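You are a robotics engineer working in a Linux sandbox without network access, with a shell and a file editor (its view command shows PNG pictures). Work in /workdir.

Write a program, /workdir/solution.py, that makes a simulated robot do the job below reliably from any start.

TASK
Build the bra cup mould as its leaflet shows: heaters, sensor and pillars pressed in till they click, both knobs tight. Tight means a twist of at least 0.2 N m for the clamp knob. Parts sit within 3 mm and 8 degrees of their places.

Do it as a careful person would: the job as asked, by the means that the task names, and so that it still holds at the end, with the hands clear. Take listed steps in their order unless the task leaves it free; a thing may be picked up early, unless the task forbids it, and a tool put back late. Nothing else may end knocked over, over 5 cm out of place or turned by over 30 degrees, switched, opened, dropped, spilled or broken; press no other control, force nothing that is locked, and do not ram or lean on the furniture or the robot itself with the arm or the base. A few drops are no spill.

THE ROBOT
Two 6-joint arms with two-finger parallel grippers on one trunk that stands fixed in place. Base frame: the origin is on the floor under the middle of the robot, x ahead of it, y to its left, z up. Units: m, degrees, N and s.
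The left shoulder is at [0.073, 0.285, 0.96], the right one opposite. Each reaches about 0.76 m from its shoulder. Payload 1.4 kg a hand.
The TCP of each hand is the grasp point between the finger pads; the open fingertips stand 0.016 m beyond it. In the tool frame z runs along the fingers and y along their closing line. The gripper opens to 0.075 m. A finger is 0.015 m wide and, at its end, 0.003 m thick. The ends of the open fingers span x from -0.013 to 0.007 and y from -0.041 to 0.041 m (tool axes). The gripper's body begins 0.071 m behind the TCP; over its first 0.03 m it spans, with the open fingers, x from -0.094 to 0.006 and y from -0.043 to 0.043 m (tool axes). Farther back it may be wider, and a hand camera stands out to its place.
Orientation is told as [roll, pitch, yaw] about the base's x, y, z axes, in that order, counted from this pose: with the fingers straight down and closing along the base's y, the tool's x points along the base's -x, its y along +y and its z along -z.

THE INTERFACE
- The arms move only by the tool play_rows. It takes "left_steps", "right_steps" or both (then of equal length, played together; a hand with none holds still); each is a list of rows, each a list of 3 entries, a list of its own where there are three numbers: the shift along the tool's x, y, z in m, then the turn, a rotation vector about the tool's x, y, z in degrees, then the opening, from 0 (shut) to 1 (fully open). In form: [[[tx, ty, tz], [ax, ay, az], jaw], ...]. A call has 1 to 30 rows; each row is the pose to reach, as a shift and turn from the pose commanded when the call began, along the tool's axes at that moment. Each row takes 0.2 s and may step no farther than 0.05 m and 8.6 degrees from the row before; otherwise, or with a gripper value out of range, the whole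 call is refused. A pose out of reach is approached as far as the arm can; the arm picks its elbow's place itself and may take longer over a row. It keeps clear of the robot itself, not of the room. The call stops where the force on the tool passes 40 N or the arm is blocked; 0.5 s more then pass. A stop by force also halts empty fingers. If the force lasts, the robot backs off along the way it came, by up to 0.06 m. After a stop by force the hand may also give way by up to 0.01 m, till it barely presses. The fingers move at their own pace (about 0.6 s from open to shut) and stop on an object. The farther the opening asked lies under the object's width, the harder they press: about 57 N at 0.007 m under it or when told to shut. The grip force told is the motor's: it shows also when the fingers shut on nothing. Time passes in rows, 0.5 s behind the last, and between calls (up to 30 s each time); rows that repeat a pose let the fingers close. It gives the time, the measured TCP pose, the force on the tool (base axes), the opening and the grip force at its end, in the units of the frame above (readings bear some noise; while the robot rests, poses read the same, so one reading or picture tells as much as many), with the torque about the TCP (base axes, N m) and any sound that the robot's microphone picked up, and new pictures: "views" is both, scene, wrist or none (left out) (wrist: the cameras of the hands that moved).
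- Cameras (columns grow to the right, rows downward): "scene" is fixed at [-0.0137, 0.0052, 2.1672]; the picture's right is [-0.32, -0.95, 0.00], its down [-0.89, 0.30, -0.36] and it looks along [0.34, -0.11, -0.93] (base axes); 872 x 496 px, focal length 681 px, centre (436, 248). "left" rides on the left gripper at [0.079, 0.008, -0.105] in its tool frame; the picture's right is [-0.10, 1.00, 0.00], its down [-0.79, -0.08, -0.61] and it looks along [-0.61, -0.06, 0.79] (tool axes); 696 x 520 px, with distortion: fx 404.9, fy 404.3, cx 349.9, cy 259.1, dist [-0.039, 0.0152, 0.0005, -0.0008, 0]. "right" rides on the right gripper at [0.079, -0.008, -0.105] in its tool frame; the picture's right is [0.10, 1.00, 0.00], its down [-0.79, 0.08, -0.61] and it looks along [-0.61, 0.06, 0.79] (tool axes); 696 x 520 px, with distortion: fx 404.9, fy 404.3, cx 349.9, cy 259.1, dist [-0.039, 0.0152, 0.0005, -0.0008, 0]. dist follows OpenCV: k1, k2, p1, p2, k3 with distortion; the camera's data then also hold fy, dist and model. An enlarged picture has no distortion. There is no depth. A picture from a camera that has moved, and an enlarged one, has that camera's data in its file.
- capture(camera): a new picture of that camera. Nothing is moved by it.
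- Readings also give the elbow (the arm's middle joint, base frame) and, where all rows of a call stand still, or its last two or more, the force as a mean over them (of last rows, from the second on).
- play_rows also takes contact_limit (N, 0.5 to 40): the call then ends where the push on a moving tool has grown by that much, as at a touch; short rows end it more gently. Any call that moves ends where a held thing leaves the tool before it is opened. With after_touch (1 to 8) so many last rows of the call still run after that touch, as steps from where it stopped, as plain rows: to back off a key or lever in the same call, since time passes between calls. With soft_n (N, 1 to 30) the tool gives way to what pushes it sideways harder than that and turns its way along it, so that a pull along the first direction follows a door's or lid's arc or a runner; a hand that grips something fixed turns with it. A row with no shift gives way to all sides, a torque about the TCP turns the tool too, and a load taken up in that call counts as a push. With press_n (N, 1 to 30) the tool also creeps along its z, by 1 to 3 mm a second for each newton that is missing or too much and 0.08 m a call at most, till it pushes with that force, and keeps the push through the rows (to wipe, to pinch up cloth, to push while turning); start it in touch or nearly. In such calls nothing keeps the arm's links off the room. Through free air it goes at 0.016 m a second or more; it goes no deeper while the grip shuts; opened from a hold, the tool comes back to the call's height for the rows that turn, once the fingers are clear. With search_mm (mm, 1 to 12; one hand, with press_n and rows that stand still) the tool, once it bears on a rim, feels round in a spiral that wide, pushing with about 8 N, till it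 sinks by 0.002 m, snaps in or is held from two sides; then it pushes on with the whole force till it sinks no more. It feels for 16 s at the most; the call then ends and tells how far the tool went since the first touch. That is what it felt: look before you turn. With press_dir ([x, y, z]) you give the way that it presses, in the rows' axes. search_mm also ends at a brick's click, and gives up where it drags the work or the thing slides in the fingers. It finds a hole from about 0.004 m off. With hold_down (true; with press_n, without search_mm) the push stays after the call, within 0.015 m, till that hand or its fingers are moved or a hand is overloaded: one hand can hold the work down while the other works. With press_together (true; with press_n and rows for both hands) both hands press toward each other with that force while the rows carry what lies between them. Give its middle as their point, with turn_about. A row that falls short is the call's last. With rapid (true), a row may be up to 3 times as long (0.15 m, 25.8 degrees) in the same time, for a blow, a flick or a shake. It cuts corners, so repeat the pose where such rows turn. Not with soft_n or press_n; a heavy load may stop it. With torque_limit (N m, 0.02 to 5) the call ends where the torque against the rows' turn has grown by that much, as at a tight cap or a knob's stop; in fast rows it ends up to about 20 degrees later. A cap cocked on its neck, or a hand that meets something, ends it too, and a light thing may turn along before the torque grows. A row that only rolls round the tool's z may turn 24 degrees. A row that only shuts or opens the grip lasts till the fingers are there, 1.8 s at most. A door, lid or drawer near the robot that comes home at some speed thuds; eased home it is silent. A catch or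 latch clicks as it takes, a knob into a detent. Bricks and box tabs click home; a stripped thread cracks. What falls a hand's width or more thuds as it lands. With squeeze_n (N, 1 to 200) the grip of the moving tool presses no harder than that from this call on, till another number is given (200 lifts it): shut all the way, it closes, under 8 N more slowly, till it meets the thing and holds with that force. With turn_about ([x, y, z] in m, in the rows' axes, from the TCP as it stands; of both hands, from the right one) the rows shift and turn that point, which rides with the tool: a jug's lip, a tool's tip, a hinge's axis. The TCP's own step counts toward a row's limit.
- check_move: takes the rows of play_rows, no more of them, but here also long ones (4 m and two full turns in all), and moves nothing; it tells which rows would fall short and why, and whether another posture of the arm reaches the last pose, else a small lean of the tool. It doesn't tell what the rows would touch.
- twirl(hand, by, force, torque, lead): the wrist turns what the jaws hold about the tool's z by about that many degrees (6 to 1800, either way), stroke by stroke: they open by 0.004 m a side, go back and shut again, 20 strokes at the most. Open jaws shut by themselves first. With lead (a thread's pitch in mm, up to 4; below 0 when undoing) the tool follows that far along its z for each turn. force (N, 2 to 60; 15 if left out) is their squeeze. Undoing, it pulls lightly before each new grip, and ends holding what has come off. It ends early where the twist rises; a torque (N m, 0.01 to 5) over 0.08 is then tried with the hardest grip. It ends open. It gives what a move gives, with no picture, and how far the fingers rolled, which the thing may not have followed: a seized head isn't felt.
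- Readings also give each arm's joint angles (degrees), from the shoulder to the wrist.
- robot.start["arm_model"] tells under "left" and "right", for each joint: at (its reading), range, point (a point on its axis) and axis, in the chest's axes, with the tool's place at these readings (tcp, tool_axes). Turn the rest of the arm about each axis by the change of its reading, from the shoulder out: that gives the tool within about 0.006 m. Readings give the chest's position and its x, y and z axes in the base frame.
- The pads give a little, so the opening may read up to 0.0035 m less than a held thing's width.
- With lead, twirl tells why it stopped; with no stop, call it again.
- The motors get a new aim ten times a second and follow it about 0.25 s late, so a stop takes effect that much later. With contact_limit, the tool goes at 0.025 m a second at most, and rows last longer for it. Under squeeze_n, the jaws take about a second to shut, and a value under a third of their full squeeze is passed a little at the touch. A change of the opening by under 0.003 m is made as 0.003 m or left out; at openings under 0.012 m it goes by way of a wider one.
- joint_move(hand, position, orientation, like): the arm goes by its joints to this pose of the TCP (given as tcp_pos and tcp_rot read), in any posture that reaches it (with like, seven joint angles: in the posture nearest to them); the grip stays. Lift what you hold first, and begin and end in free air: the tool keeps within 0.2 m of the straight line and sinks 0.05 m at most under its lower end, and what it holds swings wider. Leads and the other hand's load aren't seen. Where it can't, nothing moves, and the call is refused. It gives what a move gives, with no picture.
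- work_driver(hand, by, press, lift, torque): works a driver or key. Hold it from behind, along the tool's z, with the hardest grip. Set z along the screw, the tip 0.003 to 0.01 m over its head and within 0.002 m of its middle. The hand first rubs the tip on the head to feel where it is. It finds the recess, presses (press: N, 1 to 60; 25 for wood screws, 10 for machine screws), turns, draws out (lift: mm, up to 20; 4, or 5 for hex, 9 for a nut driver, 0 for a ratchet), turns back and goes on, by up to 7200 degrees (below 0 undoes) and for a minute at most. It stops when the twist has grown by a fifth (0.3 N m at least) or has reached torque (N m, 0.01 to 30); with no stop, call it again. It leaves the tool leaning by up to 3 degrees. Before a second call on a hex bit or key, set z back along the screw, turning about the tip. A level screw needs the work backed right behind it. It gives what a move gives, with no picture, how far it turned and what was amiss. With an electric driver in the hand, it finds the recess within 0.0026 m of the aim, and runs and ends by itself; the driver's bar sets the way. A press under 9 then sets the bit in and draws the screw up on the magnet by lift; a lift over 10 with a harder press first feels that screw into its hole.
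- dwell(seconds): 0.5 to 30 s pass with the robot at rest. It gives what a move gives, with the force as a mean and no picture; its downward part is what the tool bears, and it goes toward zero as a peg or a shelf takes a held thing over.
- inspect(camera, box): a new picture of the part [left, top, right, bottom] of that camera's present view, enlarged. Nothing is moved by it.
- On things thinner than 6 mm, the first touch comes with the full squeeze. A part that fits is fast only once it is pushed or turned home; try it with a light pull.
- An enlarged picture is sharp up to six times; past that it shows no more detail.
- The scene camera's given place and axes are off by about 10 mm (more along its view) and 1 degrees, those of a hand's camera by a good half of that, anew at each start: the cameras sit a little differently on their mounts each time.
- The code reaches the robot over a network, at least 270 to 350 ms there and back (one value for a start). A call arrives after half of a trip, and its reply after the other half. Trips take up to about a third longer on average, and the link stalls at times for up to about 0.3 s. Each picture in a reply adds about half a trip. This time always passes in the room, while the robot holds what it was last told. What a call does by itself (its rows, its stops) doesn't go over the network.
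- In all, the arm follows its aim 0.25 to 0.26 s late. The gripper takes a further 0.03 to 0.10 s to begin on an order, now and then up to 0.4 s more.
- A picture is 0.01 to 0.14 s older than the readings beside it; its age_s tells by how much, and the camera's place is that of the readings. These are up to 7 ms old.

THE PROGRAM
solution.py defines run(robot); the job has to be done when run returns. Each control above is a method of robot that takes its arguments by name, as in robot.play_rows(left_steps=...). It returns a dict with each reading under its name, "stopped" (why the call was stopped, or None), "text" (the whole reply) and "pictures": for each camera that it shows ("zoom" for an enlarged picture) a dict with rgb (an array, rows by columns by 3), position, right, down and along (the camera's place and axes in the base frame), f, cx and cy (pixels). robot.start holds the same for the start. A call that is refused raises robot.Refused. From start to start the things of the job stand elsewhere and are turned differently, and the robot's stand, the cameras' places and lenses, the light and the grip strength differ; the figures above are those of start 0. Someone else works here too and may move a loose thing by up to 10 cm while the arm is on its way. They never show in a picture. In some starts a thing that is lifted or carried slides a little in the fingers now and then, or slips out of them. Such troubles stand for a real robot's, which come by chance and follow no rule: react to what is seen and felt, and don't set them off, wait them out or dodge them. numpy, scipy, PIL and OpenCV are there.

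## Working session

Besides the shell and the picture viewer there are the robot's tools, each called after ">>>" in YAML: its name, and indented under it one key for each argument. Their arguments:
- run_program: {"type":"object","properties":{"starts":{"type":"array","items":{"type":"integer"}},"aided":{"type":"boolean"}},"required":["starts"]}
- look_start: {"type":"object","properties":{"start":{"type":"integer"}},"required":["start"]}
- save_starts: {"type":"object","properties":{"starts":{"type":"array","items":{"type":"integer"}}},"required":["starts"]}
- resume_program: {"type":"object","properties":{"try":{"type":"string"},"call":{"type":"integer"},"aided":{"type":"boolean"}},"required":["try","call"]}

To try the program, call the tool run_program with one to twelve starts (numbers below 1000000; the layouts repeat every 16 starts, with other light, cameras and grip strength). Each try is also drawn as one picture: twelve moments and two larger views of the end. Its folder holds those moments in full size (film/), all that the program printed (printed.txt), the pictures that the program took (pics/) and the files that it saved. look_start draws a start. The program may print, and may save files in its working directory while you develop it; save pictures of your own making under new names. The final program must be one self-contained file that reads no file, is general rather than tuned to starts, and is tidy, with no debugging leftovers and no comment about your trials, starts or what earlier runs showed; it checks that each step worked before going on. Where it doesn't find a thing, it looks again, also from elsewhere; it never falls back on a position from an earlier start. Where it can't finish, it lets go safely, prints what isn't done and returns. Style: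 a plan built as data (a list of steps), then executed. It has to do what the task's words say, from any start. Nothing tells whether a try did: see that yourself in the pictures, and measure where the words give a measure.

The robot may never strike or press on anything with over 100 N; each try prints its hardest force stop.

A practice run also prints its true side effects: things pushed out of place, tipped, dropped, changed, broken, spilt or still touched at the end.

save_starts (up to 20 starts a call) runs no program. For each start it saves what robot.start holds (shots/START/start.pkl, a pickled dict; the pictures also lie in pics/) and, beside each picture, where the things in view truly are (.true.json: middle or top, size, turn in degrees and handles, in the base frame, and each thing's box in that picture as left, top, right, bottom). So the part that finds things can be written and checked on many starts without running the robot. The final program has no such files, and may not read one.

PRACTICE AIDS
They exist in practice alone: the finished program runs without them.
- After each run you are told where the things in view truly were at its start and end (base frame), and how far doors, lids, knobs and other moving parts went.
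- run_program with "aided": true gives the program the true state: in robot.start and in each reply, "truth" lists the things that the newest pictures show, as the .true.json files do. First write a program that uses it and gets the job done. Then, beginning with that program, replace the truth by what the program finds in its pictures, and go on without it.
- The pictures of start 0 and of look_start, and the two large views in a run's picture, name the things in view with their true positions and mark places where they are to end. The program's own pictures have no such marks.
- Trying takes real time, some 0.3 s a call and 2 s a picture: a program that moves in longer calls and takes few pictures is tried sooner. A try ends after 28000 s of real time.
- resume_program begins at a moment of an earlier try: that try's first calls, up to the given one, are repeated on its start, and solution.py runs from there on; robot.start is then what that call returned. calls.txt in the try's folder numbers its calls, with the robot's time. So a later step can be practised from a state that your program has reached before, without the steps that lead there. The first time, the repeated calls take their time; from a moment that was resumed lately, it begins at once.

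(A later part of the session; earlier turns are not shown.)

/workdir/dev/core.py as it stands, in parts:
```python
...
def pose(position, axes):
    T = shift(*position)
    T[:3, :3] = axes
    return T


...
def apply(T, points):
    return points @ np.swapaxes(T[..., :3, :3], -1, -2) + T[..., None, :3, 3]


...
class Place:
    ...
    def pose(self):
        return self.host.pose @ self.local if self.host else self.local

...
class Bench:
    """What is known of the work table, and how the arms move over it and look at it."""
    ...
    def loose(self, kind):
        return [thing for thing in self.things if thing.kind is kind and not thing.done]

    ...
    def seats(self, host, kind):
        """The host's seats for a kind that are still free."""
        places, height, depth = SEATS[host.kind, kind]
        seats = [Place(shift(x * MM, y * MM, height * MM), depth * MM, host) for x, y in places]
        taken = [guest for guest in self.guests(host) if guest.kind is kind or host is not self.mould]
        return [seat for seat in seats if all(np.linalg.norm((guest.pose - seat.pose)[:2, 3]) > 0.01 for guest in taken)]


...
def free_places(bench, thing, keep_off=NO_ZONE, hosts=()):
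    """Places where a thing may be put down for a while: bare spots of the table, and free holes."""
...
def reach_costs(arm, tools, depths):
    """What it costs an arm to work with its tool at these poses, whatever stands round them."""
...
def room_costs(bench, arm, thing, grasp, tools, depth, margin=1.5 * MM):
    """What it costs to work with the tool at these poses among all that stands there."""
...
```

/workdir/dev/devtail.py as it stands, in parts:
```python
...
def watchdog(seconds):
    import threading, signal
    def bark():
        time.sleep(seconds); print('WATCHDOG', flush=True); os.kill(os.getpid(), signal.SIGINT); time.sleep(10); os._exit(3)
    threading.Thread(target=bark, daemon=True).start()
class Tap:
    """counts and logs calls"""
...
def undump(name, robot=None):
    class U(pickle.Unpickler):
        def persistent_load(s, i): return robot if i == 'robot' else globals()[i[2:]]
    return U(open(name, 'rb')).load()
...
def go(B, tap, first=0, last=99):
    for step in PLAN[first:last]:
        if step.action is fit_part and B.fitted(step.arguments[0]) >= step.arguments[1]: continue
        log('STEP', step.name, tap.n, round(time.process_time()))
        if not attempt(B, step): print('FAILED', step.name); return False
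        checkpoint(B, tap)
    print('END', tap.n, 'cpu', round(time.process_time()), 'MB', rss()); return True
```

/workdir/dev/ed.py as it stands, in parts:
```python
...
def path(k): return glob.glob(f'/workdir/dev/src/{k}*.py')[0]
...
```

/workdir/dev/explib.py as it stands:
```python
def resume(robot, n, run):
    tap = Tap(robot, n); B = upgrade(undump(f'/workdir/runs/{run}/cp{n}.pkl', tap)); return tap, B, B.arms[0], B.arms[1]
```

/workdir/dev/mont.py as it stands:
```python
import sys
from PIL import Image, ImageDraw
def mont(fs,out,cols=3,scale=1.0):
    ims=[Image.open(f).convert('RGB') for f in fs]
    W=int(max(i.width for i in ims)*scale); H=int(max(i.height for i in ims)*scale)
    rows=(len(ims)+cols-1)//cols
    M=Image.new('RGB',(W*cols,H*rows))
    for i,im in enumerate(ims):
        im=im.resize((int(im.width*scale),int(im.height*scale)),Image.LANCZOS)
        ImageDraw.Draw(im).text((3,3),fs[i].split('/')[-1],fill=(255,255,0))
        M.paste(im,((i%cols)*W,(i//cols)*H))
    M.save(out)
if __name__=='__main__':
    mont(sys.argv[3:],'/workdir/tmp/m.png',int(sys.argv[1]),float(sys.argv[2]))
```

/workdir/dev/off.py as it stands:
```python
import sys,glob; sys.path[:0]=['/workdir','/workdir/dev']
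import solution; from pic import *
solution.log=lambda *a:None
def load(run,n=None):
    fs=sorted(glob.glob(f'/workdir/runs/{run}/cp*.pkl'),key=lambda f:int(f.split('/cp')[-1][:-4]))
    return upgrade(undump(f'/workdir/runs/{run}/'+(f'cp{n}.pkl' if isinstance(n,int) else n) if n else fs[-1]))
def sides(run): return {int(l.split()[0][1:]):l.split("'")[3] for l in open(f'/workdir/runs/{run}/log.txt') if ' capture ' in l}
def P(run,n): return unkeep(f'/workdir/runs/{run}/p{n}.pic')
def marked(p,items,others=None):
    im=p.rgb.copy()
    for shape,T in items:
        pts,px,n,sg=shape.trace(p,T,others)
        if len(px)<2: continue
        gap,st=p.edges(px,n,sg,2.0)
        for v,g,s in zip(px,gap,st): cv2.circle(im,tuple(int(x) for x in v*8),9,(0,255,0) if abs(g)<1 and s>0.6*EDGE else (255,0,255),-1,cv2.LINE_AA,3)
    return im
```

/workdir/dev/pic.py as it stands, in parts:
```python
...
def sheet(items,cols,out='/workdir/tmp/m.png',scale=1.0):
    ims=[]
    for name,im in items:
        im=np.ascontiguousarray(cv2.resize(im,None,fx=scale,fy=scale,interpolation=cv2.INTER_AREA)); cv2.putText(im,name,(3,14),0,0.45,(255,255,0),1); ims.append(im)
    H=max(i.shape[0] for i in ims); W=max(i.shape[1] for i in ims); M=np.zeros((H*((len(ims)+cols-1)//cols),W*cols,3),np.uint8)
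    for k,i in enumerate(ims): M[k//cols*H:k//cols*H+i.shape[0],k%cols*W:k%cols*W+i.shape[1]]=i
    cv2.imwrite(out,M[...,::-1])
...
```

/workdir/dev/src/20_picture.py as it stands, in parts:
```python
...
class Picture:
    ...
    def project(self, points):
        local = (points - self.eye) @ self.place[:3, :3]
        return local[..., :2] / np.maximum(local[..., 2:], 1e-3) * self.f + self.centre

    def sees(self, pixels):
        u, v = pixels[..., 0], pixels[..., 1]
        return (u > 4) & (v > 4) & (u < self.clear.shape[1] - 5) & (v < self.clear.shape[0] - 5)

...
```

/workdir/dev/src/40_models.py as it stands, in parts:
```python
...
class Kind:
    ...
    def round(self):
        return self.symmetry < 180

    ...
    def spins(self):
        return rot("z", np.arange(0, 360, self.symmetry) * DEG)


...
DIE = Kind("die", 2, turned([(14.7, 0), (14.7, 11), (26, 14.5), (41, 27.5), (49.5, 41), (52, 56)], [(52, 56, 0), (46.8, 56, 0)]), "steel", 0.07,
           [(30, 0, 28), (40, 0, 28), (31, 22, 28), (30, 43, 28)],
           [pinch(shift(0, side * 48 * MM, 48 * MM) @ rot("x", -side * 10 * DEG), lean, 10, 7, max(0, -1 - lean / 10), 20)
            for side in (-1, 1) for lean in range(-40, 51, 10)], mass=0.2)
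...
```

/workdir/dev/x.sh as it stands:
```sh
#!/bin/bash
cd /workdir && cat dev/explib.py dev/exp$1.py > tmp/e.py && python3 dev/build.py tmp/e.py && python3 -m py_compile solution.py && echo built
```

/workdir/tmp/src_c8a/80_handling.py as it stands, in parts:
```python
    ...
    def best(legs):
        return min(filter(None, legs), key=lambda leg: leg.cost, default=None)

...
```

```bash
cd /workdir; cat dev/sim.py dev/world.py; cat dev/lg.sh; cat dev/top.py
```

```text
"""offline planning run: things are teleported, but routes and views are planned"""
import sys; sys.path[:0]=['/workdir/dev']
from world import *
import solution as S
OUT=[]
def goto(B,arm,qs,opening):
    for q in qs[:6]:
        if route(arm,arm.joints,q,B.obstacles(arm),laden_balls(arm,opening),B.chance) is not None:
            for _ in range(3): arm.motors=arm.motors+q-arm.joints; arm.command=arm.motors.copy()
            return
    raise Trouble('no free way')
def steer(B,arm,goals,opening): goto(B,arm,goals,opening); arm.opening=arm.width=opening
def to(arm,T): q=arm.reach(T); arm.motors=q.copy(); arm.command=q.copy()
ROUTES=True
def fake_carry(B,leg):
    t,arm=leg.thing,leg.arm; tool=t.pose@leg.spin@leg.grasp.pose
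    if ROUTES:
        B.view(arm,t.middle,0.17+t.kind.size,like=arm.reach(tool@BACK)); B.travel(arm,[arm.reach(tool@BACK)],leg.grasp.opening)
        to(arm,raised(tool,sunk_depth(t)+HOVER)); arm.held,arm.grasp,arm.width=t,leg.grasp,leg.grasp.width; arm.opening=0.0
        try: B.travel(arm,[lookout(B,arm,leg.place)])
        finally: arm.held=None
        to(arm,leg.place.tool(leg.grasp)@BACK); arm.width=arm.opening=leg.grasp.opening
    t.pose,t.host=leg.place.pose,leg.place.host
    if leg.last and t.host is B.mould: t.done=True
    w={None:'t',PLATE:'P' if t.done else 'p',RACK:'r',DIE_RACK:'d'}[t.host and t.host.kind]
    OUT.append(f"{t.kind.name[:2]}{arm.side[0] if leg.grasp.firm else arm.side[0].upper()}>{w}"+(f'({leg.cost:.0f})' if leg.cost>5.5 and leg.last or leg.cost>11 else ''))
    if t.kind is KNOB and t.done: OUT.append(f'[{len(plan_strokes(B,t)[2])}]')
    return leg.last
def fake_drag(B,leg,way):
    r=leg.thing.host; B.set_pose(r,dragged(r.pose,leg.thing.middle,way)); OUT.append(f'DRAG{(way[:2]/MM).round()}')
S.carry=fake_carry; S.drag=fake_drag; Bench.steer=steer; Bench.look=lambda *a:None; S.recover=lambda B:None
def note(B,step,e): OUT.append(f'!![{step.name}: {e}]'); dump(B,f'/workdir/tmp/fail{B.name}.pkl')
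S.note_trouble=note; S.print=lambda *a:None
def random_layout(seed):
    g=np.random.default_rng(seed); L=LAY[seed%16]; things=[(k,T) for k,T in L['things'] if not k.small]; B=bench_of(seed,dict(L,things=things))
    for k in (HEATER,SENSOR,SPRING,KNOB):
        for _ in range(k.count):
            for _ in range(999):
                o=LAY[g.integers(16)]; c=[T for kk,T in o['things'] if kk.small]; p=(L['plate']@inverse(o['plate'])@c[g.integers(len(c))])[:3,3]+g.normal(size=3)*.03
                t=Thing(k,shift(*p[:2],TABLE)@rot('z',g.uniform(0,7))@rest_pose(*k.rests[0]))
                if B.on_table(p[None],.02)[0] and min(np.linalg.norm(t.middle[:2]-a.base[:2,3]) for a in B.arms)<.705 and (B.solids()+box((0,.3),(-.21,.21),(0,.1)).at(L['leaflet'])).distance(skin(t.solids)).min()>.008: break
            B.things.append(t); things.append((k,t.pose))
    return dict(L,things=things)
def play(s):
    OUT.clear(); B=bench_of(s,random_layout(s) if s>=16 else None); B.name=s; t0=time.time(); ok=True
    for step in PLAN[2:]:
        if not S.attempt(B,replace(step,tries=2)): ok=False; break
    o=' '.join(OUT)
    import re
    print(s,'ok' if ok else 'FAIL',len([x for x in OUT if '>' in x]),'legs',f'{time.time()-t0:.0f}s',re.sub(r'\b(pi|di|sp)[rl]>P ','',o+' '),flush=True)
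if __name__=='__main__':
    if 'v' in sys.argv: S.log=print
    if 'q' in sys.argv: ROUTES=False
    for s in sys.argv[1:]:
        if s.isdigit(): play(int(s))
"""offline benches from true layouts"""
import sys; sys.path[:0]=['/workdir/dev']
from off import *
import copy
LAY=undump('/workdir/tmp/layouts.pkl')
def bench_of(s,lay=None):
    L=lay or LAY[s%16]; B=load('021_start6',117)
    for a in B.arms:
        a.errors=a.errors*0; a.motors=FOLDED.copy(); a.command=FOLDED.copy(); a.width=a.opening=FULL_OPENING
    B.mould=Thing(PLATE,flat(L['plate'],PLATE_TOP),done=True); B.things=[B.mould]; B.table=B.mould.pose
    B.leaflet=LEAFLET.solids.at(L['leaflet']); B.front=(inverse(flat(B.table,TABLE))@L['leaflet'])[0,3]-LEAFLET_SETBACK
    for k,T in L['things']:
        t=Thing(k,T,2.0); B.things.append(t)
        if k is RACK: B.things+=[Thing(PILLAR,p.pose,2.0,t) for p in B.seats(t,PILLAR)]
    B.left_end=.5; B.rack_home=B.loose(RACK)[0].pose
    for t in B.loose(FRAME)+B.loose(DIE): B.left_end=max(B.left_end,apply(inverse(B.table),skin(t.solids))[:,1].max())
    spots=np.stack(grid(np.arange(0.1,1.1,0.015),np.arange(-1.0,0.7,0.015),[TABLE]),1)
    B.spots=spots[B.on_table(spots,-0.03)&(B.leaflet.distance(spots)>0.005)]
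    B.bare=np.where(B.on_table(B.spots)&(B.solids().distance(B.spots+.012*Z)>.004),1.,-1.)
    B.chance=np.random.default_rng(s)
    return B
if __name__=='__main__':
    from top import top
    sheet([(s,top(bench_of(int(s)),k=330)[:,30:-20]) for s in sys.argv[1:]],4)
#!/bin/bash
# compact log: dev/lg.sh RUN
grep -v '^   #' /workdir/runs/$1/log.txt | sed 's/np.float64//g; s/np.int64//g; s/array//g; s/[][(),]//g; s/  */ /g; s/\. / /g; s/\.$//' | sed "s/'//g" | cut -c1-${2:-150}
import sys; sys.path[:0]=['/workdir/dev']
from off import *
COL={'plate':(130,130,130),'heater':(255,255,255),'sensor':(255,255,0),'pillar':(0,255,255),'spring':(60,90,255),'knob':(0,0,0),'die':(200,200,230),'frame':(255,40,40),'rack':(200,140,60),'die rack':(170,110,50)}
def top(B,extra=(),k=600):
    im=np.full((int(.85*k),int(1.6*k),3),70,np.uint8)
    px=lambda p:np.round(np.c_[(0.7-p[:,1])*k,(0.85-p[:,0])*k]).astype(np.int32)
    for s,b in zip(B.spots,B.bare):
        if B.on_table(s[None])[0]: cv2.circle(im,tuple(map(int,px(s[None])[0])),2,(120,150,120) if b>0 else (150,90,90),-1)
    def draw(solids,c,fill=True):
        for i in range(len(solids.poses)):
            h=cv2.convexHull(px(skin(Solids(solids.poses[i],solids.halves[i],solids.rounds[i:i+1]),0.01)))
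            cv2.fillConvexPoly(im,h,c) if fill else cv2.polylines(im,[h],True,c,1)
    draw(B.leaflet,(240,240,240),False)
    for t in sorted(B.things,key=lambda t:t.middle[2]): draw(t.solids,COL[t.kind.name],t.kind is not FRAME)
    for s,c in extra: draw(s,c,False)
    for a in B.arms:
        c=tuple(map(int,px(a.base[None,:3,3])[0])); cv2.circle(im,c,6,(255,255,0),-1)
        for r in (.49,.67): cv2.circle(im,c,int(r*k),(255,255,0),1)
    return im
if __name__=='__main__':
    B=load(sys.argv[1],int(sys.argv[2]) if len(sys.argv)>2 and sys.argv[2].isdigit() else (sys.argv[2] if len(sys.argv)>2 else None))
    cv2.imwrite('/workdir/tmp/m.png',top(B)[...,::-1])
```

```bash
cd /workdir; cat dev/src/20_picture.py
```

```text
# ------------------------------------------------------------------ pictures and outline fitting

EDGE = 0.012


def given_place(data):
    """The camera's pose as the robot tells it."""
    axes = np.stack([data["right"], data["down"], data["along"]], 1)
    return pose(data["position"], Rotation.from_matrix(axes).as_matrix())


class Picture:
    """A pinhole picture and the pose of its camera in the world."""

    def __init__(self, rgb, f, centre, place):
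        self.rgb, self.f, self.centre, self.place = rgb, f, np.array(centre, float), place
        self.tone = cv2.GaussianBlur(np.log(rgb.astype(np.float32) + 25), (0, 0), 0.8)
        self.screen = Solids()
        self.clear = np.pad(np.ones(np.subtract(rgb.shape[:2], 8), np.uint8), 4)

    @classmethod
    def of(cls, data, place):
        rgb, f = np.ascontiguousarray(data["rgb"]), data["f"]
        cx, cy = data["cx"] - 0.5, data["cy"] - 0.5
        if np.any(data.get("dist", 0)):
            lens = np.array([[f, 0, cx], [0, data.get("fy", f), cy], [0, 0, 1]])
            pinhole = np.array([[f, 0, cx], [0, f, cy], [0, 0, 1]])
            maps = cv2.initUndistortRectifyMap(lens, np.array(data["dist"], float), None, pinhole,
                                               rgb.shape[1::-1], cv2.CV_32FC1)
            rgb = cv2.remap(rgb, *maps, cv2.INTER_CUBIC, borderMode=cv2.BORDER_REPLICATE)
        return cls(rgb, f, (cx, cy), place)

    @property
    def eye(self):
        return self.place[:3, 3]

    def project(self, points):
        local = (points - self.eye) @ self.place[:3, :3]
        return local[..., :2] / np.maximum(local[..., 2:], 1e-3) * self.f + self.centre

    def sees(self, pixels):
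        u, v = pixels[..., 0], pixels[..., 1]
        return (u > 4) & (v > 4) & (u < self.clear.shape[1] - 5) & (v < self.clear.shape[0] - 5)

    def on_level(self, pixels, height):
        """Where the sight lines of these pixels cross a level plane."""
        slopes = (pixels - self.centre) / self.f
        rays = np.concatenate([slopes, np.ones_like(slopes[..., :1])], -1) @ self.place[:3, :3].T
        return self.eye + rays * (height - self.eye[2]) / np.minimum(rays[..., 2:], -1e-3)

    def pixel_size(self, point):
        return max((point - self.eye) @ self.place[:3, 2], 0.7 * np.linalg.norm(point - self.eye)) / self.f

    def sample(self, image, pixels):
        """Values of an image of this picture's size at a 2-d array of pixels."""
        return cv2.remap(image, pixels.astype(np.float32), None, cv2.INTER_LINEAR,
                         borderMode=cv2.BORDER_REPLICATE)

    def edges(self, pixels, normals, signs, reach):
        """Offset along each normal of the best edge within reach, and its strength."""
        step = 0.5
        offsets = np.arange(-np.ceil(reach / step) - 2, np.ceil(reach / step) + 3) * step
        line = pixels[:, None] + normals[:, None] * offsets[:, None]
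        side = normals[:, None, ::-1] * [1.2, -1.2]
        tone = sum(self.sample(self.tone, line + k * side) for k in (-1, 0, 1)) / 3
        slope = (tone[:, 2:] - tone[:, :-2]) / (2 * step)
        strength = np.sqrt(np.mean(slope ** 2, 2))
        strength[slope.mean(2) * signs[:, None] < 0] *= 0.1
        left, middle, right = strength[:, :-2], strength[:, 1:-1], strength[:, 2:]
        offsets = offsets[2:-2]
        merit = np.sqrt(middle) * np.exp(-0.5 * (offsets / reach) ** 2)
        best = np.arange(len(pixels)), (merit * ((middle >= left) & (middle >= right))).argmax(1)
        a, b, c = left[best], middle[best], right[best]
        fine = np.clip(0.5 * (a - c) / np.minimum(a - 2 * b + c, -1e-6), -0.5, 0.5)
        gaps = offsets[best[1]] + fine * step
        found = (pixels + normals * gaps[:, None])[:, None] + side * np.array([-2, -1, 0, 1, 2])[:, None]
        tone = self.sample(self.tone, found)
        ripple = np.sqrt(np.mean((tone[:, 2:] - tone[:, :-2]) ** 2, (1, 2))) / 2.4
        return gaps, np.maximum(b - 1.5 * ripple, 0) * ((b >= a) & (b >= c))

    def cover(self, solids):
        """Take the parts of the picture that lie behind these boxes out of sight."""
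        self.screen += solids
        for T, half in zip(solids.poses, solids.halves):
            corners = apply(T, np.stack(grid(*[np.linspace(-h, h, 5) for h in half]), 1))
            corners = corners[(corners - self.eye) @ self.place[:3, 2] > 0.02]
            if len(corners):
                cv2.fillConvexPoly(self.clear, cv2.convexHull(self.project(corners).astype(np.int32)), 0)
        return self

    @cached_property
    def open_view(self):
        """Where a small thing shows whole."""
        return cv2.erode(self.clear, disc(24))

    @cached_property
    def blueness(self):
        """How blue each pixel is, from 0 to 1, with the gaps in a coil closed."""
        excess = self.tone[..., 2] - self.tone[..., 0]
        return cv2.morphologyEx(np.clip((excess - np.median(excess) - 0.25) / 0.3, 0, 1), cv2.MORPH_CLOSE, disc(9))

    def blue_things(self):
        """This picture with nothing in it but the shadows of its blue things."""
        grey = cv2.pyrDown(220 - 150 * self.blueness).astype(np.uint8)
        return Picture(np.dstack([grey] * 3), self.f / 2, self.centre / 2, self.place).cover(self.screen)

    @cached_property
    def edge_ways(self):
        """For eight directions, how plainly an edge runs that way, from 0 to 100."""
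        across, down = (cv2.Sobel(self.tone, -1, *order) / 8 for order in ((1, 0), (0, 1)))
        xx, xy, yy = (cv2.transform(a * b, np.full((1, 3), 1 / 3)) for a, b in ((across, across), (across, down), (down, down)))
        strength = 100 * np.clip(np.sqrt(xx + yy) / (3 * EDGE), 0, 1)
        ways = np.float32([(np.cos(k * np.pi / 8), np.sin(k * np.pi / 8)) for k in range(8)])
        return [(strength * cv2.pow((s * s * xx - 2 * s * c * xy + c * c * yy) / (xx + yy + 1e-9), 8)).astype(np.uint8) for c, s in ways]


@lru_cache(maxsize=16)
def edge_maps(picture, slack):
    """For eight directions, how much more plainly than others an edge runs that way within some pixels."""
    maps = np.array([sum(cv2.dilate(way, disc(r)) for r in (slack // 2, slack)) // 2 for way in picture.edge_ways])
    return (maps.view(np.int8) - (maps.sum(0, np.int16) // 16).astype(np.int8)) * picture.clear.view(np.int8)


def disc(radius):
    return cv2.getStructuringElement(cv2.MORPH_ELLIPSE, (2 * radius + 1, 2 * radius + 1))


@dataclass
class Shape:
    """A body: solids that fill it and the lines that show in pictures.

    rings are (x, y, z, radius, sign, bevel) about the z axis, with sign 1 where they are darker inside.
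    cones are (x, y, z0, radius0, z1, radius1) and show by their flanks. lines are pairs of points.
    Of a shadow only the outer edge shows.
    """
    solids: Solids
    rings: list = field(default_factory=list)
    cones: list = field(default_factory=list)
    lines: list = field(default_factory=list)
    shadow: bool = False

    def plus(self, other, at):
        """This shape with another one standing at a point."""
        x, y, z = at
        return Shape(self.solids + other.solids.at(shift(*at)),
                     self.rings + [np.add(ring, (x, y, z, 0, 0, 0)) for ring in other.rings],
                     self.cones + [np.add(cone, (x, y, z, 0, z, 0)) for cone in other.cones],
                     self.lines + [np.add(line, at) for line in other.lines])

    def outline(self, T, eye, spacing):
        """Points, tangents and contrast signs of the lines at pose T, hidden ones too."""
        eye = apply(inverse(T), eye[None])[0]
        parts = []

        def add_line(a, b):
            count = min(max(int(np.linalg.norm(b - a) / spacing), 2), 40)
            along = (np.arange(count)[:, None] + 0.5) / count
            parts.append((a + (b - a) * along, np.tile(unit(b - a), (count, 1)), np.zeros(count)))

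        for x, y, z, radius, sign, bevel in self.rings:
            count = min(max(int(2 * np.pi * radius / spacing), 12), 96)
            angle = np.arange(count)[:, None] * 2 * np.pi / count
            out = np.cos(angle) * X + np.sin(angle) * Y
            if self.shadow:
                out = out[(out @ (eye - [x, y, z]) > radius) != ((eye[2] > z) == (z > self.solids.poses[0, 2, 3]))]
            aside = np.abs(out @ (eye - [x, y, z]) - radius)[:, None]
            share = aside / (aside + abs(eye[2] - z) + 1e-9)
            parts.append(([x, y, z] + (radius - share * abs(bevel)) * out - (1 - share) * bevel * Z, np.cross(Z, out),
                          np.full(len(out), sign * np.sign(eye[2] - z))))
        for x, y, z0, r0, z1, r1 in self.cones:
            cosine = (r0 + (eye[2] - z0) * (r1 - r0) / (z1 - z0)) / max(np.hypot(eye[0] - x, eye[1] - y), 1e-6)
            if abs(cosine) < 0.9:
                for sense in (-1, 1):
                    angle = np.arctan2(eye[1] - y, eye[0] - x) + sense * np.arccos(cosine)
                    out = np.array([np.cos(angle), np.sin(angle), 0])
                    add_line([x, y, z0] + r0 * out, [x, y, z1] + r1 * out)
        for a, b in self.lines:
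            add_line(np.array(a, float), np.array(b, float))
        points, tangents, signs = (np.concatenate(column) for column in zip(*parts))
        return apply(T, points), tangents @ T[:3, :3].T, signs

    def trace(self, picture, T, others=None):
        """The visible outline at pose T: world points, pixels, normals and signs."""
        points, tangents, signs = self.outline(T, picture.eye, 3 * picture.pixel_size(T[:3, 3]))
        pixels = picture.project(points)
        run = picture.project(points + 0.1 * MM * tangents) - pixels
        normals = unit(run)[:, ::-1] * [-1, 1]
        seen = picture.sees(pixels) & (np.hypot(*run.T) * ((points - picture.eye) @ picture.place[:3, 2]) > 0.032 * MM * picture.f)
        seen[seen] = ~self.solids.at(T).hide(points[seen], picture.eye)
        seen[seen] = ~(picture.screen + (others or Solids())).hide(points[seen], picture.eye, -0.9 * MM)
        return points[seen], pixels[seen], normals[seen], signs[seen]


@dataclass
class Fit:
    """A fitted pose, the share of the visible outline that lies on edges, and its size."""
    pose: np.ndarray
    support: float
    count: int

    @property
    def merit(self):
        return self.support ** 2 * self.count ** 0.25


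def freedom(shifts, turns, axes=np.eye(3)):
    """Twists by which a pose may be expected to be off, along and about these axes."""
    twists = np.zeros((6, 6))
    twists[:3, :3], twists[3:, 3:] = axes * np.multiply(shifts, MM), axes * np.multiply(turns, DEG)
    return twists


def fit_outline(pictures, shape, start, twists, reach, others=None):
    """Move a shape along the twists till its outline lies on the pictures' edges."""
    amounts, T, found = np.zeros(twists.shape[1]), start, Fit(start, 0.0, 0)
    for share in (1.0, 0.6, 0.3, 0.1, 0.0):
        rows, gaps, strengths, widths, bearings = [], [], [], [], []
        for picture in pictures:
            points, pixels, normals, signs = shape.trace(picture, T, others)
            if len(points) < 4:
                continue
            width = max(2.0, share * reach / picture.pixel_size(T[:3, 3]))
            gap, strength = picture.edges(pixels, normals, signs, width)
            local = (points - picture.eye) @ picture.place[:3, :3]
            pull = np.c_[normals, -np.sum(normals * local[:, :2], 1) / local[:, 2]] * picture.f / local[:, 2:]
            pull = pull @ picture.place[:3, :3].T
            rows.append(np.c_[pull, np.cross(points - T[:3, 3], pull)] @ twists)
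            gaps.append(gap), strengths.append(strength), widths.append(np.full(len(gap), width))
            bearings.append(np.arctan2(normals[:, 1], normals[:, 0]) % np.pi // (np.pi / 6))
        if not rows:
            return found
        rows, gaps, strengths, widths, bearings = map(np.concatenate, (rows, gaps, strengths, widths, bearings))
        trust = np.clip(strengths / (3 * EDGE), 0, 1) ** 2
        step = np.zeros_like(amounts)
        for tightness in (1.0, 0.5, 0.3, 0.3):
            weight = trust / (1 + ((gaps - rows @ step) / (tightness * widths)) ** 2) ** 2 / (0.4 * widths) ** 2
            step = np.linalg.solve(rows.T * weight @ rows + np.eye(len(step)), rows.T * weight @ gaps - amounts)
        amounts = amounts + step
        T = moved(start, twists @ amounts)
        rarity = 1 / (np.sum(bearings[:, None] == bearings, 1) + 0.15 * len(gaps))
        found = Fit(T, np.average((strengths > 0.6 * EDGE) & (np.abs(gaps - rows @ step) < 1.0), weights=rarity), len(gaps))
    return found


def outline_scores(picture, shape, poses, offsets, slack):
    """How well a shape's outline meets the picture's edges, for each pose and each shift of it."""
    pixel = picture.pixel_size(poses[0][:3, 3])
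    maps = edge_maps(picture, int(np.clip(round(slack / pixel), 1, 10)))
    (rows, columns), axes = picture.clear.shape, picture.place[:3, :3]
    shifts = np.float32(offsets @ axes).T[:, :, None]
    scores = []
    for T in poses:
        points, tangents, _ = shape.outline(T, picture.eye, max(4 * pixel, 2 * slack))
        run = picture.project(points + 0.1 * MM * tangents) - picture.project(points)
        directions = np.round(np.arctan2(run[:, 1], run[:, 0]) / (np.pi / 8)).astype(np.int32) % 8
        x, y, z = np.float32((points - picture.eye) @ axes).T[:, None] + shifts
        scale = float(picture.f) / np.maximum(z, 0.01)
        u = np.clip(x * scale + float(picture.centre[0] + 0.5), 0, columns - 1).astype(np.int32)
        v = np.clip(y * scale + float(picture.centre[1] + 0.5), 0, rows - 1).astype(np.int32)
        at = v * columns + u
        scores.append(maps.take(at + directions * rows * columns).sum(1) / (picture.clear.take(at).sum(1) + 0.3 * len(points)))
    return np.array(scores) / 100


def search_outline(pictures, shape, poses, offsets, slack, count):
    """The few shifted poses at which a shape's outline best meets the pictures' edges."""
    scores = sum(outline_scores(picture, shape, poses, offsets, slack) for picture in pictures)
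    return [(scores[k].max(), shift(*offsets[scores[k].argmax()]) @ poses[k]) for k in np.argsort(-scores.max(1))[:count]]


def dark_holes(picture, height):
    """Middles (as complex numbers) and diameters of the round dark spots on a level plane."""
    grey = cv2.GaussianBlur(picture.rgb.max(2), (0, 0), 0.7)
    middles, sizes = [], []
    for level in np.geomspace(14, 130, 9):
        for contour in cv2.findContours((grey < level).astype(np.uint8), cv2.RETR_LIST, cv2.CHAIN_APPROX_NONE)[0]:
            if not 10 <= len(contour) <= 500 or cv2.contourArea(contour, True) > 0:
                continue
            rim = (picture.on_level(contour[:, 0].astype(float), height)[:, :2] / MM).astype(np.float32)
            (x, y), (short, long), _ = cv2.fitEllipse(rim)
            if 3 < short and long < min(40, 1.5 * short) and cv2.contourArea(rim) > 0.72 * short * long:
                middle = complex(x, y) * MM
                size = (short + long) / 2 * MM + picture.pixel_size(np.array([x * MM, y * MM, height]))
                twins = [k for k, m in enumerate(middles) if abs(m - middle) < 3 * MM]
                if twins:
                    middles[twins[0]], sizes[twins[0]] = middle, size
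                else:
                    middles.append(middle), sizes.append(size)
    return np.array(middles), np.array(sizes)


def match_holes(picture, pattern, height, slack, near=None):
    """Find a pattern of (x, y, radius) holes: the pose, and the pixels of the matched holes."""
    seen, sizes = dark_holes(picture, height)
    if len(seen) < 4:
        return None, {}
    model = pattern[:, 0] + 1j * pattern[:, 1]
    alike = np.abs(np.log(sizes[:, None] / 2 / pattern[:, 2])) < 0.35
    spot, hole = np.nonzero(alike)
    a, b = np.triu_indices(len(spot), 1)
    a, b = a[hole[a] != hole[b]], b[hole[a] != hole[b]]
    turn = (seen[spot[a]] - seen[spot[b]]) / (model[hole[a]] - model[hole[b]])
    origin = seen[spot[a]] - turn * model[hole[a]]
    keep = np.abs(np.abs(turn) - 1) < slack
    if near is not None:
        keep &= (np.abs(origin - complex(*near[:2, 3])) < 0.09) & (np.abs(turn - complex(*near[:2, 0])) < 0.35)
    if not keep.any():
        return None, {}
    turn, origin = turn[keep], origin[keep]
    gaps = np.abs((turn[:, None] * model + origin[:, None])[:, None] - seen[:, None]) + ~alike
    tolerance = 2 * MM + 0.05 * slack
    best = (np.maximum(0, 1 - (gaps.min(1) / tolerance) ** 2).sum(1) + 0.2 * turn.real).argmax()
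    pixels = picture.project(np.c_[seen.real, seen.imag, np.full(len(seen), height)])
    matched = {k: pixels[gap.argmin()] for k, gap in enumerate(gaps[best].T) if gap.min() < tolerance}
    return shift(origin[best].real, origin[best].imag, height) @ rot("z", np.angle(turn[best])), matched
```

```bash
cd /workdir; cat dev/off.py; cat > dev/exp20.py <<'E'
def run(robot):
    watchdog(6000)
    tap = Tap(robot)
    go(Bench(tap), tap)
E
dev/x.sh 20; (python3 dev/sim.py v 5 > tmp/s5.txt 2>&1 &) ; python3 dev/sim.py v 14 > tmp/s14.txt 2>&1; sleep 5; tail -n 12 tmp/s5.txt | cut -c1-400; tail -n 8 tmp/s14.txt | cut -c1-400; python3 dev/world.py 5 14
```

```text
import sys,glob; sys.path[:0]=['/workdir','/workdir/dev']
import solution; from pic import *
solution.log=lambda *a:None
def load(run,n=None):
    fs=sorted(glob.glob(f'/workdir/runs/{run}/cp*.pkl'),key=lambda f:int(f.split('/cp')[-1][:-4]))
    return upgrade(undump(f'/workdir/runs/{run}/'+(f'cp{n}.pkl' if isinstance(n,int) else n) if n else fs[-1]))
def sides(run): return {int(l.split()[0][1:]):l.split("'")[3] for l in open(f'/workdir/runs/{run}/log.txt') if ' capture ' in l}
def P(run,n): return unkeep(f'/workdir/runs/{run}/p{n}.pic')
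def marked(p,items,others=None):
    im=p.rgb.copy()
    for shape,T in items:
        pts,px,n,sg=shape.trace(p,T,others)
        if len(px)<2: continue
        gap,st=p.edges(px,n,sg,2.0)
        for v,g,s in zip(px,gap,st): cv2.circle(im,tuple(int(x) for x in v*8),9,(0,255,0) if abs(g)<1 and s>0.6*EDGE else (255,0,255),-1,cv2.LINE_AA,3)
    return im
2486 lines
built
plan pillar 4.7 2 0r5:1.1 1r5:1.1
plan pillar 4.7 2 0r5:1.1 1r5:1.1
plan pillar 4.8 2 0r5:1.2 1r5:1.1
plan pillar 4.7 2 0r5:1.1 1r5:1.1
plan pillar 4.8 2 0r5:1.2 1r5:1.1
plan pillar 4.7 2 0r5:1.2 1r5:1.1
plan die 2.9 14 0l3:0.0 1l3:0.4
14 FAIL 13 legs 25s her>t(11) hel>P(6) her>t her>P(6) hel>P her>t her>P ser>P(7) pir>P(7) !![fit die 2 of 2: no grasp takes a die to its place] !![fit die 2 of 2: no grasp takes a die to its place] 
```

View /workdir/tmp/m.png

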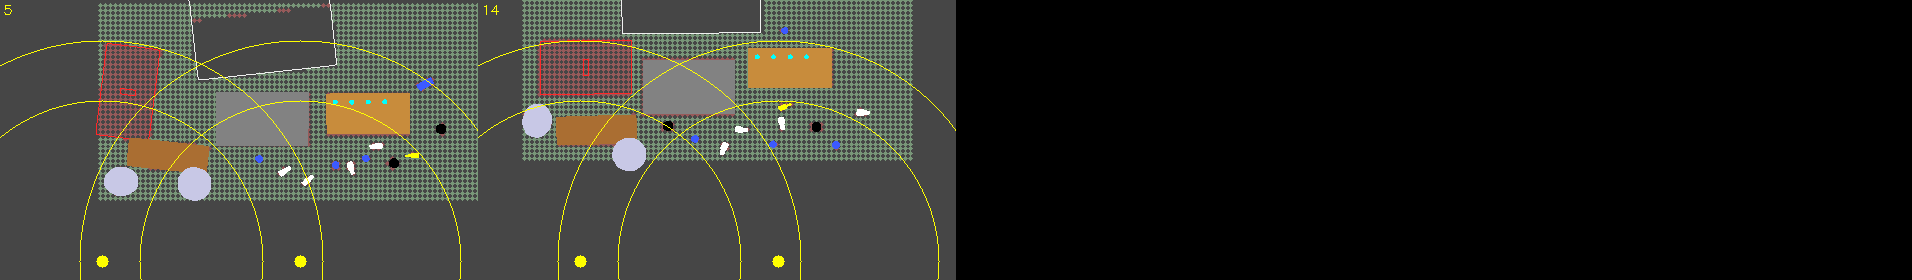

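```bash
cd /workdir; tail -n 6 tmp/s5.txt | cut -c1-500; cat > tmp/d14.py <<'E'
import sys; sys.path[:0]=['/workdir/dev']
from world import *
B=undump('/workdir/tmp/fail14.pkl')
t=B.loose(DIE)[0]; print(t.pose.round(3), B.left_end, B.table[:3,3])
L=B.arms[1]
goals=B.seats(B.mould,DIE)
for gi,g in enumerate(DIE.grasps):
    tools=t.pose@DIE.spins@g.pose
    r=reach_costs(L,tools,0.02); c=room_costs(B,L,t,g,tools,0.02)
    out=[gi,np.isfinite(r).sum(),np.isfinite(c).sum()]
    for a in B.arms:
        tl=goals[0].pose@DIE.spins@g.pose
        out+=[np.isfinite(room_costs(B,a,t,g,tl,0.01)).sum()]
    print(out)
print(len(free_places(B,t)))
E
python3 tmp/d14.py
```

```text
plan spring 2.7 6 0r2:0.0 1r2:0.2
plan spring 4.2 6 0r12:0.6 1r12:0.8
room spring {'rack2': -10}
plan spring 4.2 6 0r12:0.6 1r12:0.8
room spring {'rack2': -10}
5 FAIL 18 legs 40s her>P(6) her>t her>P(7) her>t hel>P her>t(11) her>P(6) ser>t ser>P !![fit spring 4 of 4: the rack can not be shifted out of the way] !![fit spring 4 of 4: the rack can not be shifted out of the way] 
[[ 0.   -1.    0.08  0.48]
 [ 0.76  0.05  0.65  0.4 ]
 [-0.65  0.06  0.75  0.75]
 [ 0.    0.    0.    1.  ]] 0.5044842481905475 [ 0.59 -0.03  0.76]
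[0, np.int64(2), np.int64(0), np.int64(0), np.int64(0)]
[1, np.int64(3), np.int64(0), np.int64(0), np.int64(0)]
[2, np.int64(2), np.int64(0), np.int64(0), np.int64(0)]
[3, np.int64(2), np.int64(0), np.int64(1), np.int64(0)]
[4, np.int64(3), np.int64(0), np.int64(1), np.int64(0)]
[5, np.int64(4), np.int64(0), np.int64(2), np.int64(0)]
[6, np.int64(6), np.int64(0), np.int64(3), np.int64(0)]
[7, np.int64(7), np.int64(0), np.int64(5), np.int64(0)]
[8, np.int64(7), np.int64(0), np.int64(4), np.int64(3)]
[9, np.int64(7), np.int64(0), np.int64(4), np.int64(2)]
[10, np.int64(0), np.int64(0), np.int64(0), np.int64(0)]
[11, np.int64(1), np.int64(0), np.int64(0), np.int64(0)]
[12, np.int64(2), np.int64(0), np.int64(1), np.int64(0)]
[13, np.int64(2), np.int64(0), np.int64(2), np.int64(0)]
[14, np.int64(3), np.int64(0), np.int64(3), np.int64(0)]
[15, np.int64(6), np.int64(0), np.int64(3), np.int64(0)]
[16, np.int64(7), np.int64(0), np.int64(5), np.int64(0)]
[17, np.int64(9), np.int64(0), np.int64(7), np.int64(0)]
[18, np.int64(8), np.int64(0), np.int64(5), np.int64(1)]
[19, np.int64(7), np.int64(0), np.int64(3), np.int64(0)]
14
```

```bash
cd /workdir; ls shots/14 shots/14/pics; python3 dev/mont.py 4 0.55 $(for s in 0 1 2 3 4 5 6 7 8 9 10 11 12 13 14 15; do echo shots/$s/pics/000_scene.png; done)
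```

```text
shots/14:
pics
start.pkl

shots/14/pics:
000_left.json
000_left.png
000_left.true.json
000_right.json
000_right.png
000_right.true.json
000_scene.json
000_scene.png
000_scene.true.json
```

View /workdir/tmp/m.png

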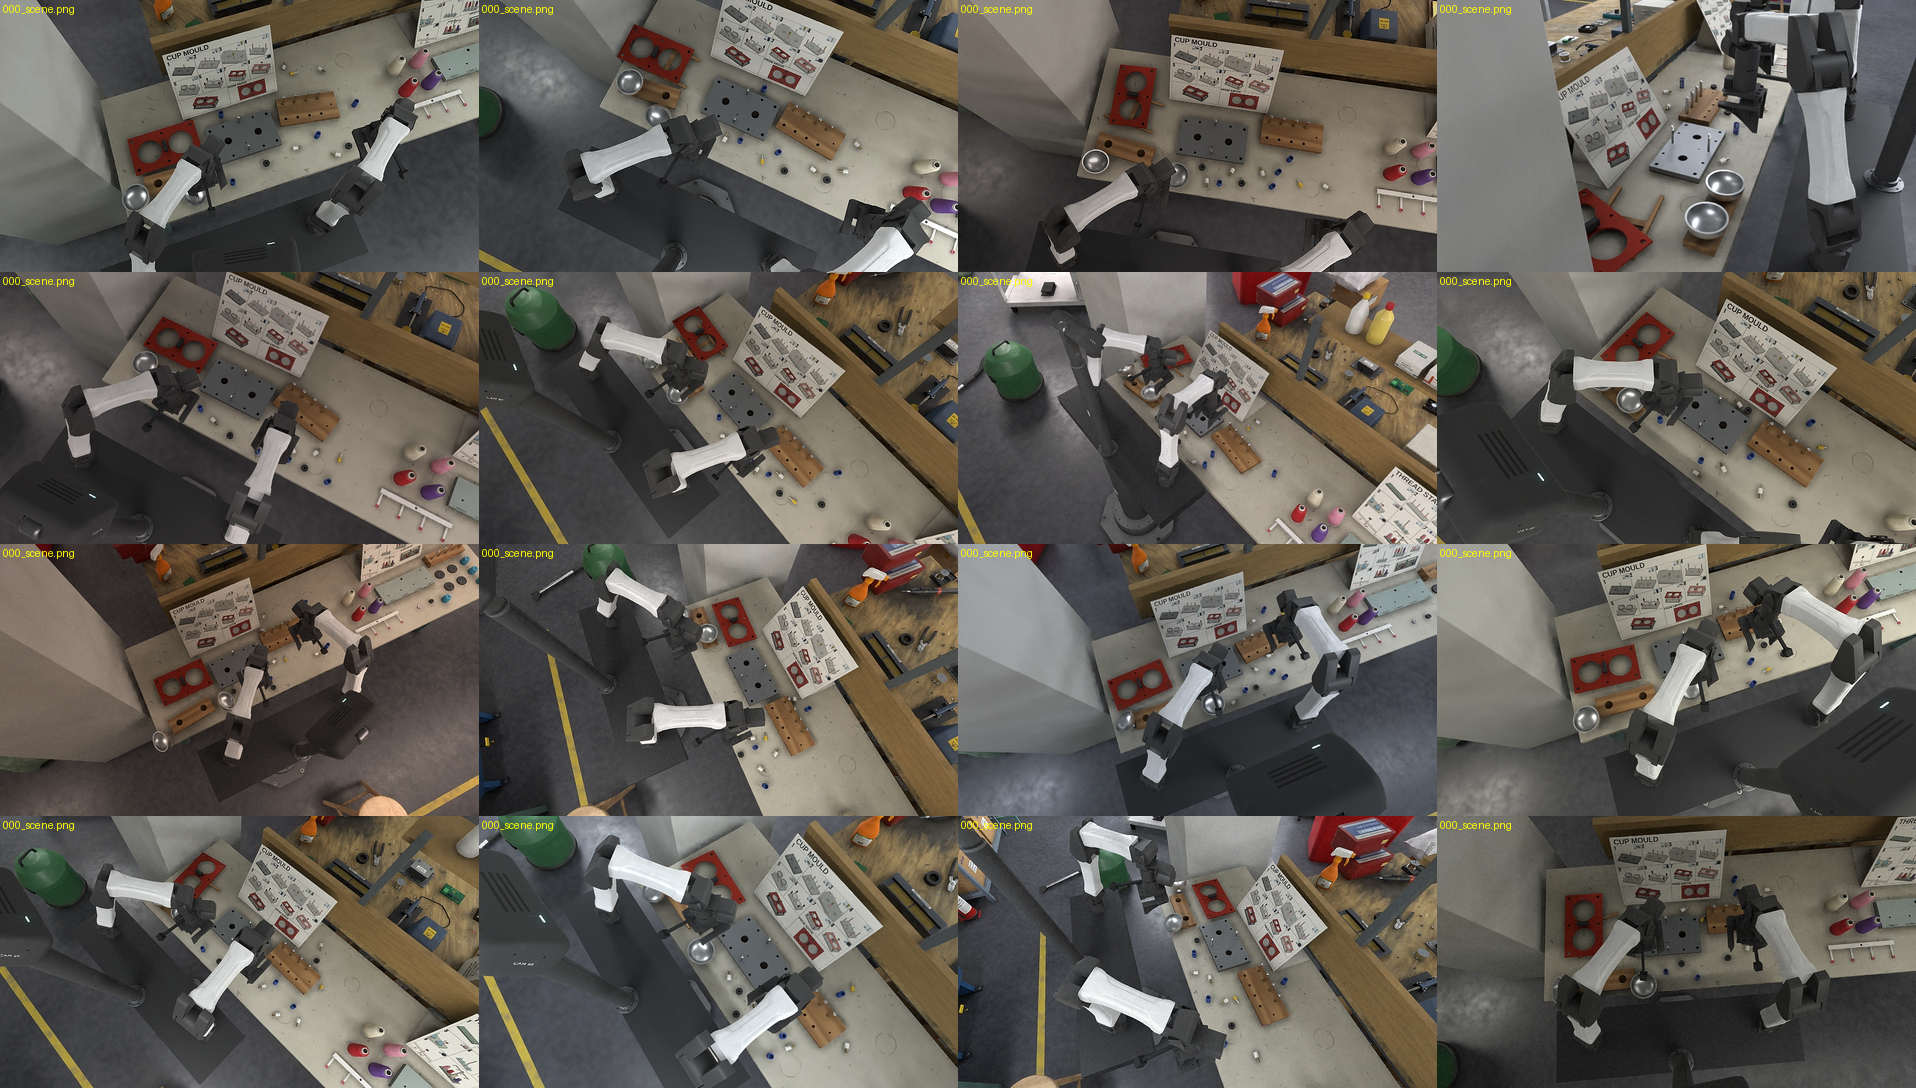

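```bash
cd /workdir; cat > tmp/col.py <<'E'
import sys; sys.path[:0]=['/workdir/dev']
from off import *
ims=[]
for run,n in (('025_start0',122),('021_start2',125),('025_start4',114),('021_start6',117),('025_start8',158),('025_start9',158)):
    B=load(run,n); sd=sides(run); best=[]
    tgt=apply(B.table,np.array([[-.15,.52,0.0]]))[0]
    for k,s in sd.items():
        try: p=P(run,k)
        except Exception: continue
        px=p.project(tgt[None])[0]
        if s=='left' and p.sees(px[None])[0] and (tgt-p.eye)@p.place[:3,2]>0.1: best.append((np.linalg.norm(px-[350,200]),k,p))
    best.sort(key=lambda b:b[0])
    for _,k,p in best[:1]:
        im=p.rgb.copy()
        def line(a,b,c):
            q=p.project(apply(B.table,np.linspace(a,b,30))); cv2.polylines(im,[q.astype(np.int32)],False,c,1)
        for y in (.49,.515,.54): line((B.front,y,-.021),(.3,y,-.021),(0,255,0))
        line((B.front,.3,-.021),(B.front,.54,-.021),(255,255,0))
        for x in (-.15,-.1,-.05): line((x,.515,-.2),(x,.515,.15),(255,0,255))
        ims.append((f'{run} {k} front {B.front:.3f}',im))
sheet(ims,3)
E
python3 tmp/col.py
```

```text
(no output)
```

View /workdir/tmp/m.png

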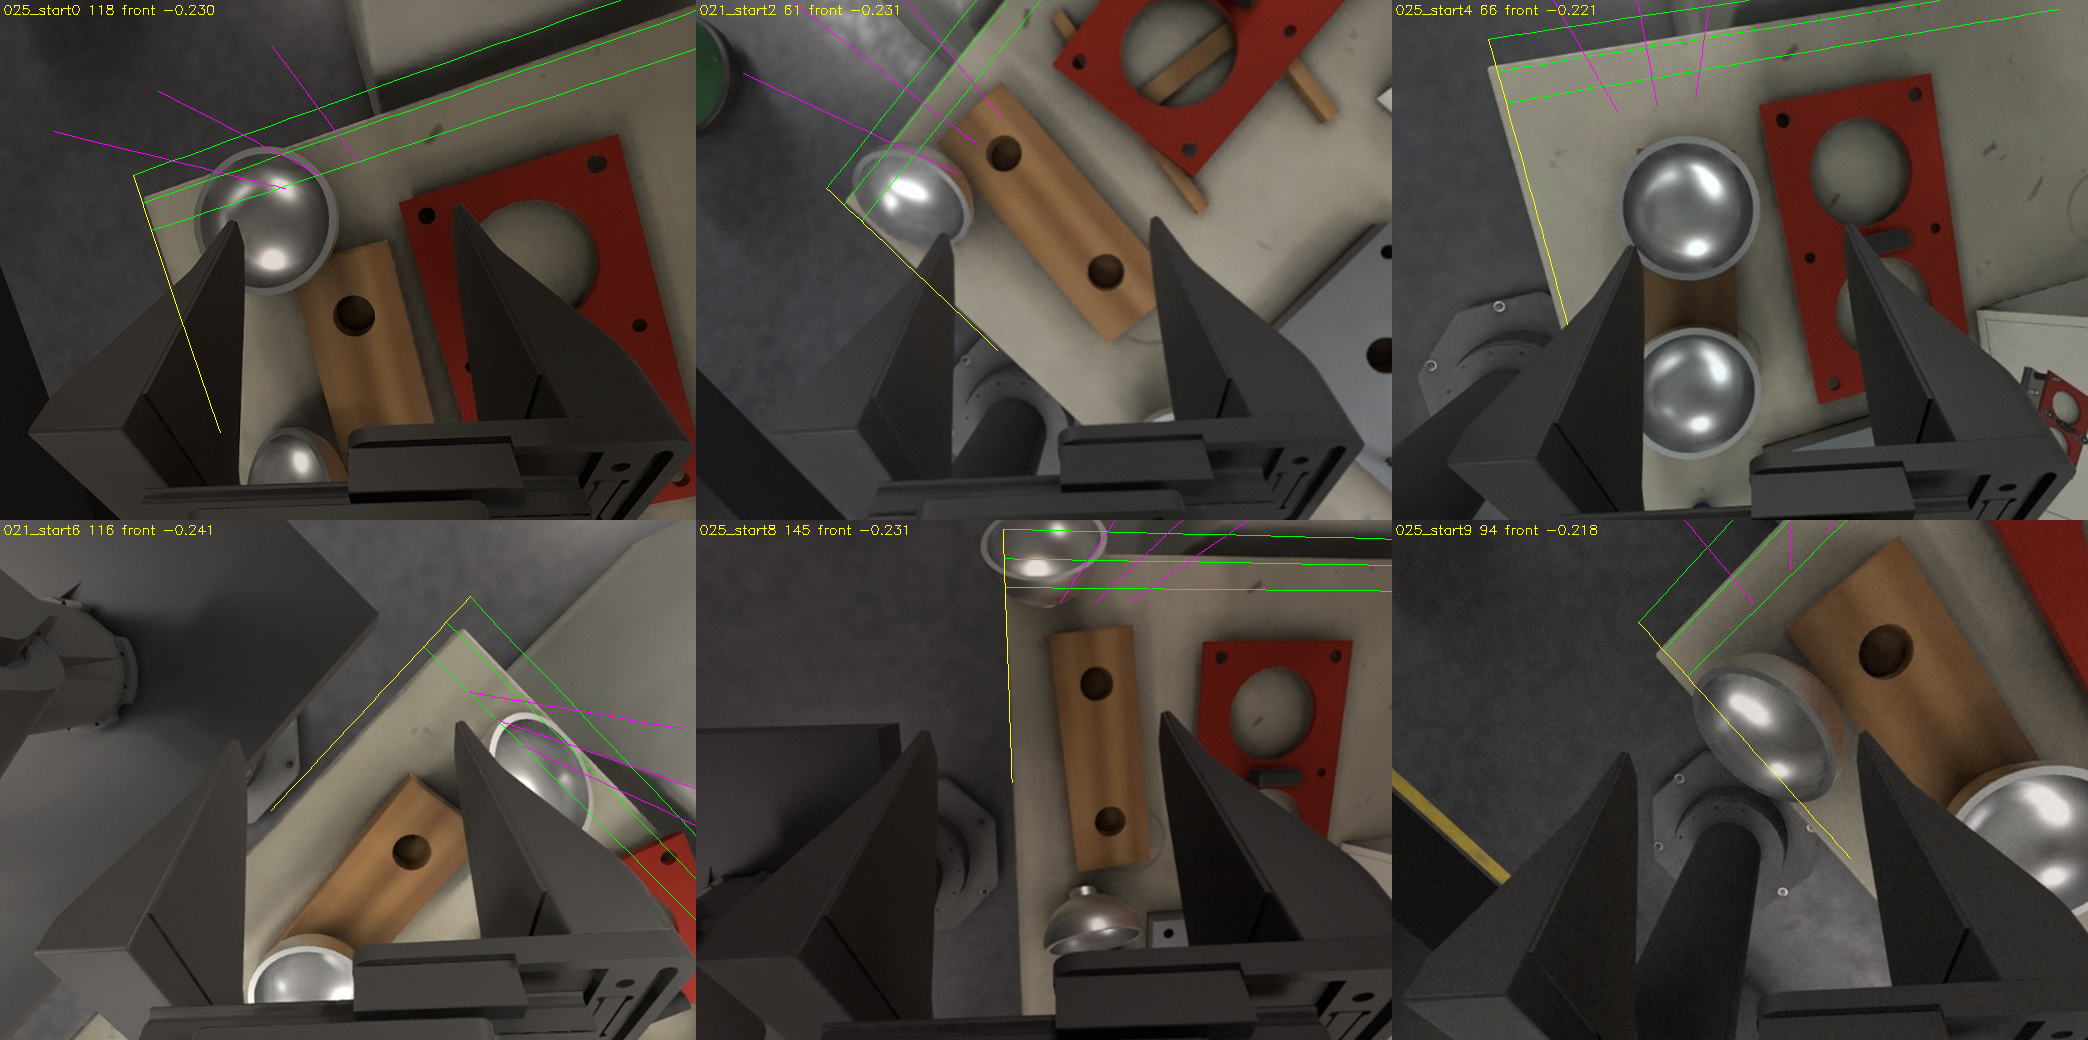

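```bash
cd /workdir; cat > tmp/col2.py <<'E'
import sys; sys.path[:0]=['/workdir/dev']
from off import *
ims=[]
for run,n in (('025_start0',122),('021_start6',117),('025_start8',158),('025_start9',158)):
    B=load(run,n); sd=sides(run); best=[]
    tgt=apply(B.table,np.array([[-.06,.56,0.03]]))[0]
    for k,s in sd.items():
        try: p=P(run,k)
        except Exception: continue
        px=p.project(tgt[None])[0]
        if k>60 and p.sees(px[None])[0] and (tgt-p.eye)@p.place[:3,2]>0.1: best.append((np.linalg.norm(px-[350,200]),k,p))
    best.sort(key=lambda b:b[0])
    for _,k,p in best[:3]:
        im=p.rgb.copy()
        def line(a,b,c):
            pts=apply(B.table,np.linspace(a,b,30)); pts=pts[(pts-p.eye)@p.place[:3,2]>.05]
            q=p.project(pts); cv2.polylines(im,[q.astype(np.int32)],False,c,1)
        for x,y,c in ((-.1,.55,(255,0,255)),(-.05,.55,(255,255,0)),(-.1,.6,(0,255,255)),(-.05,.6,(0,255,0))): line((x,y,-.761),(x,y,.3),c)
        ims.append((f'{run} {k} front {B.front:.3f}',cv2.resize(im,None,fx=.7,fy=.7)))
sheet(ims,4)
E
python3 tmp/col2.py
```

```text
(no output)
```

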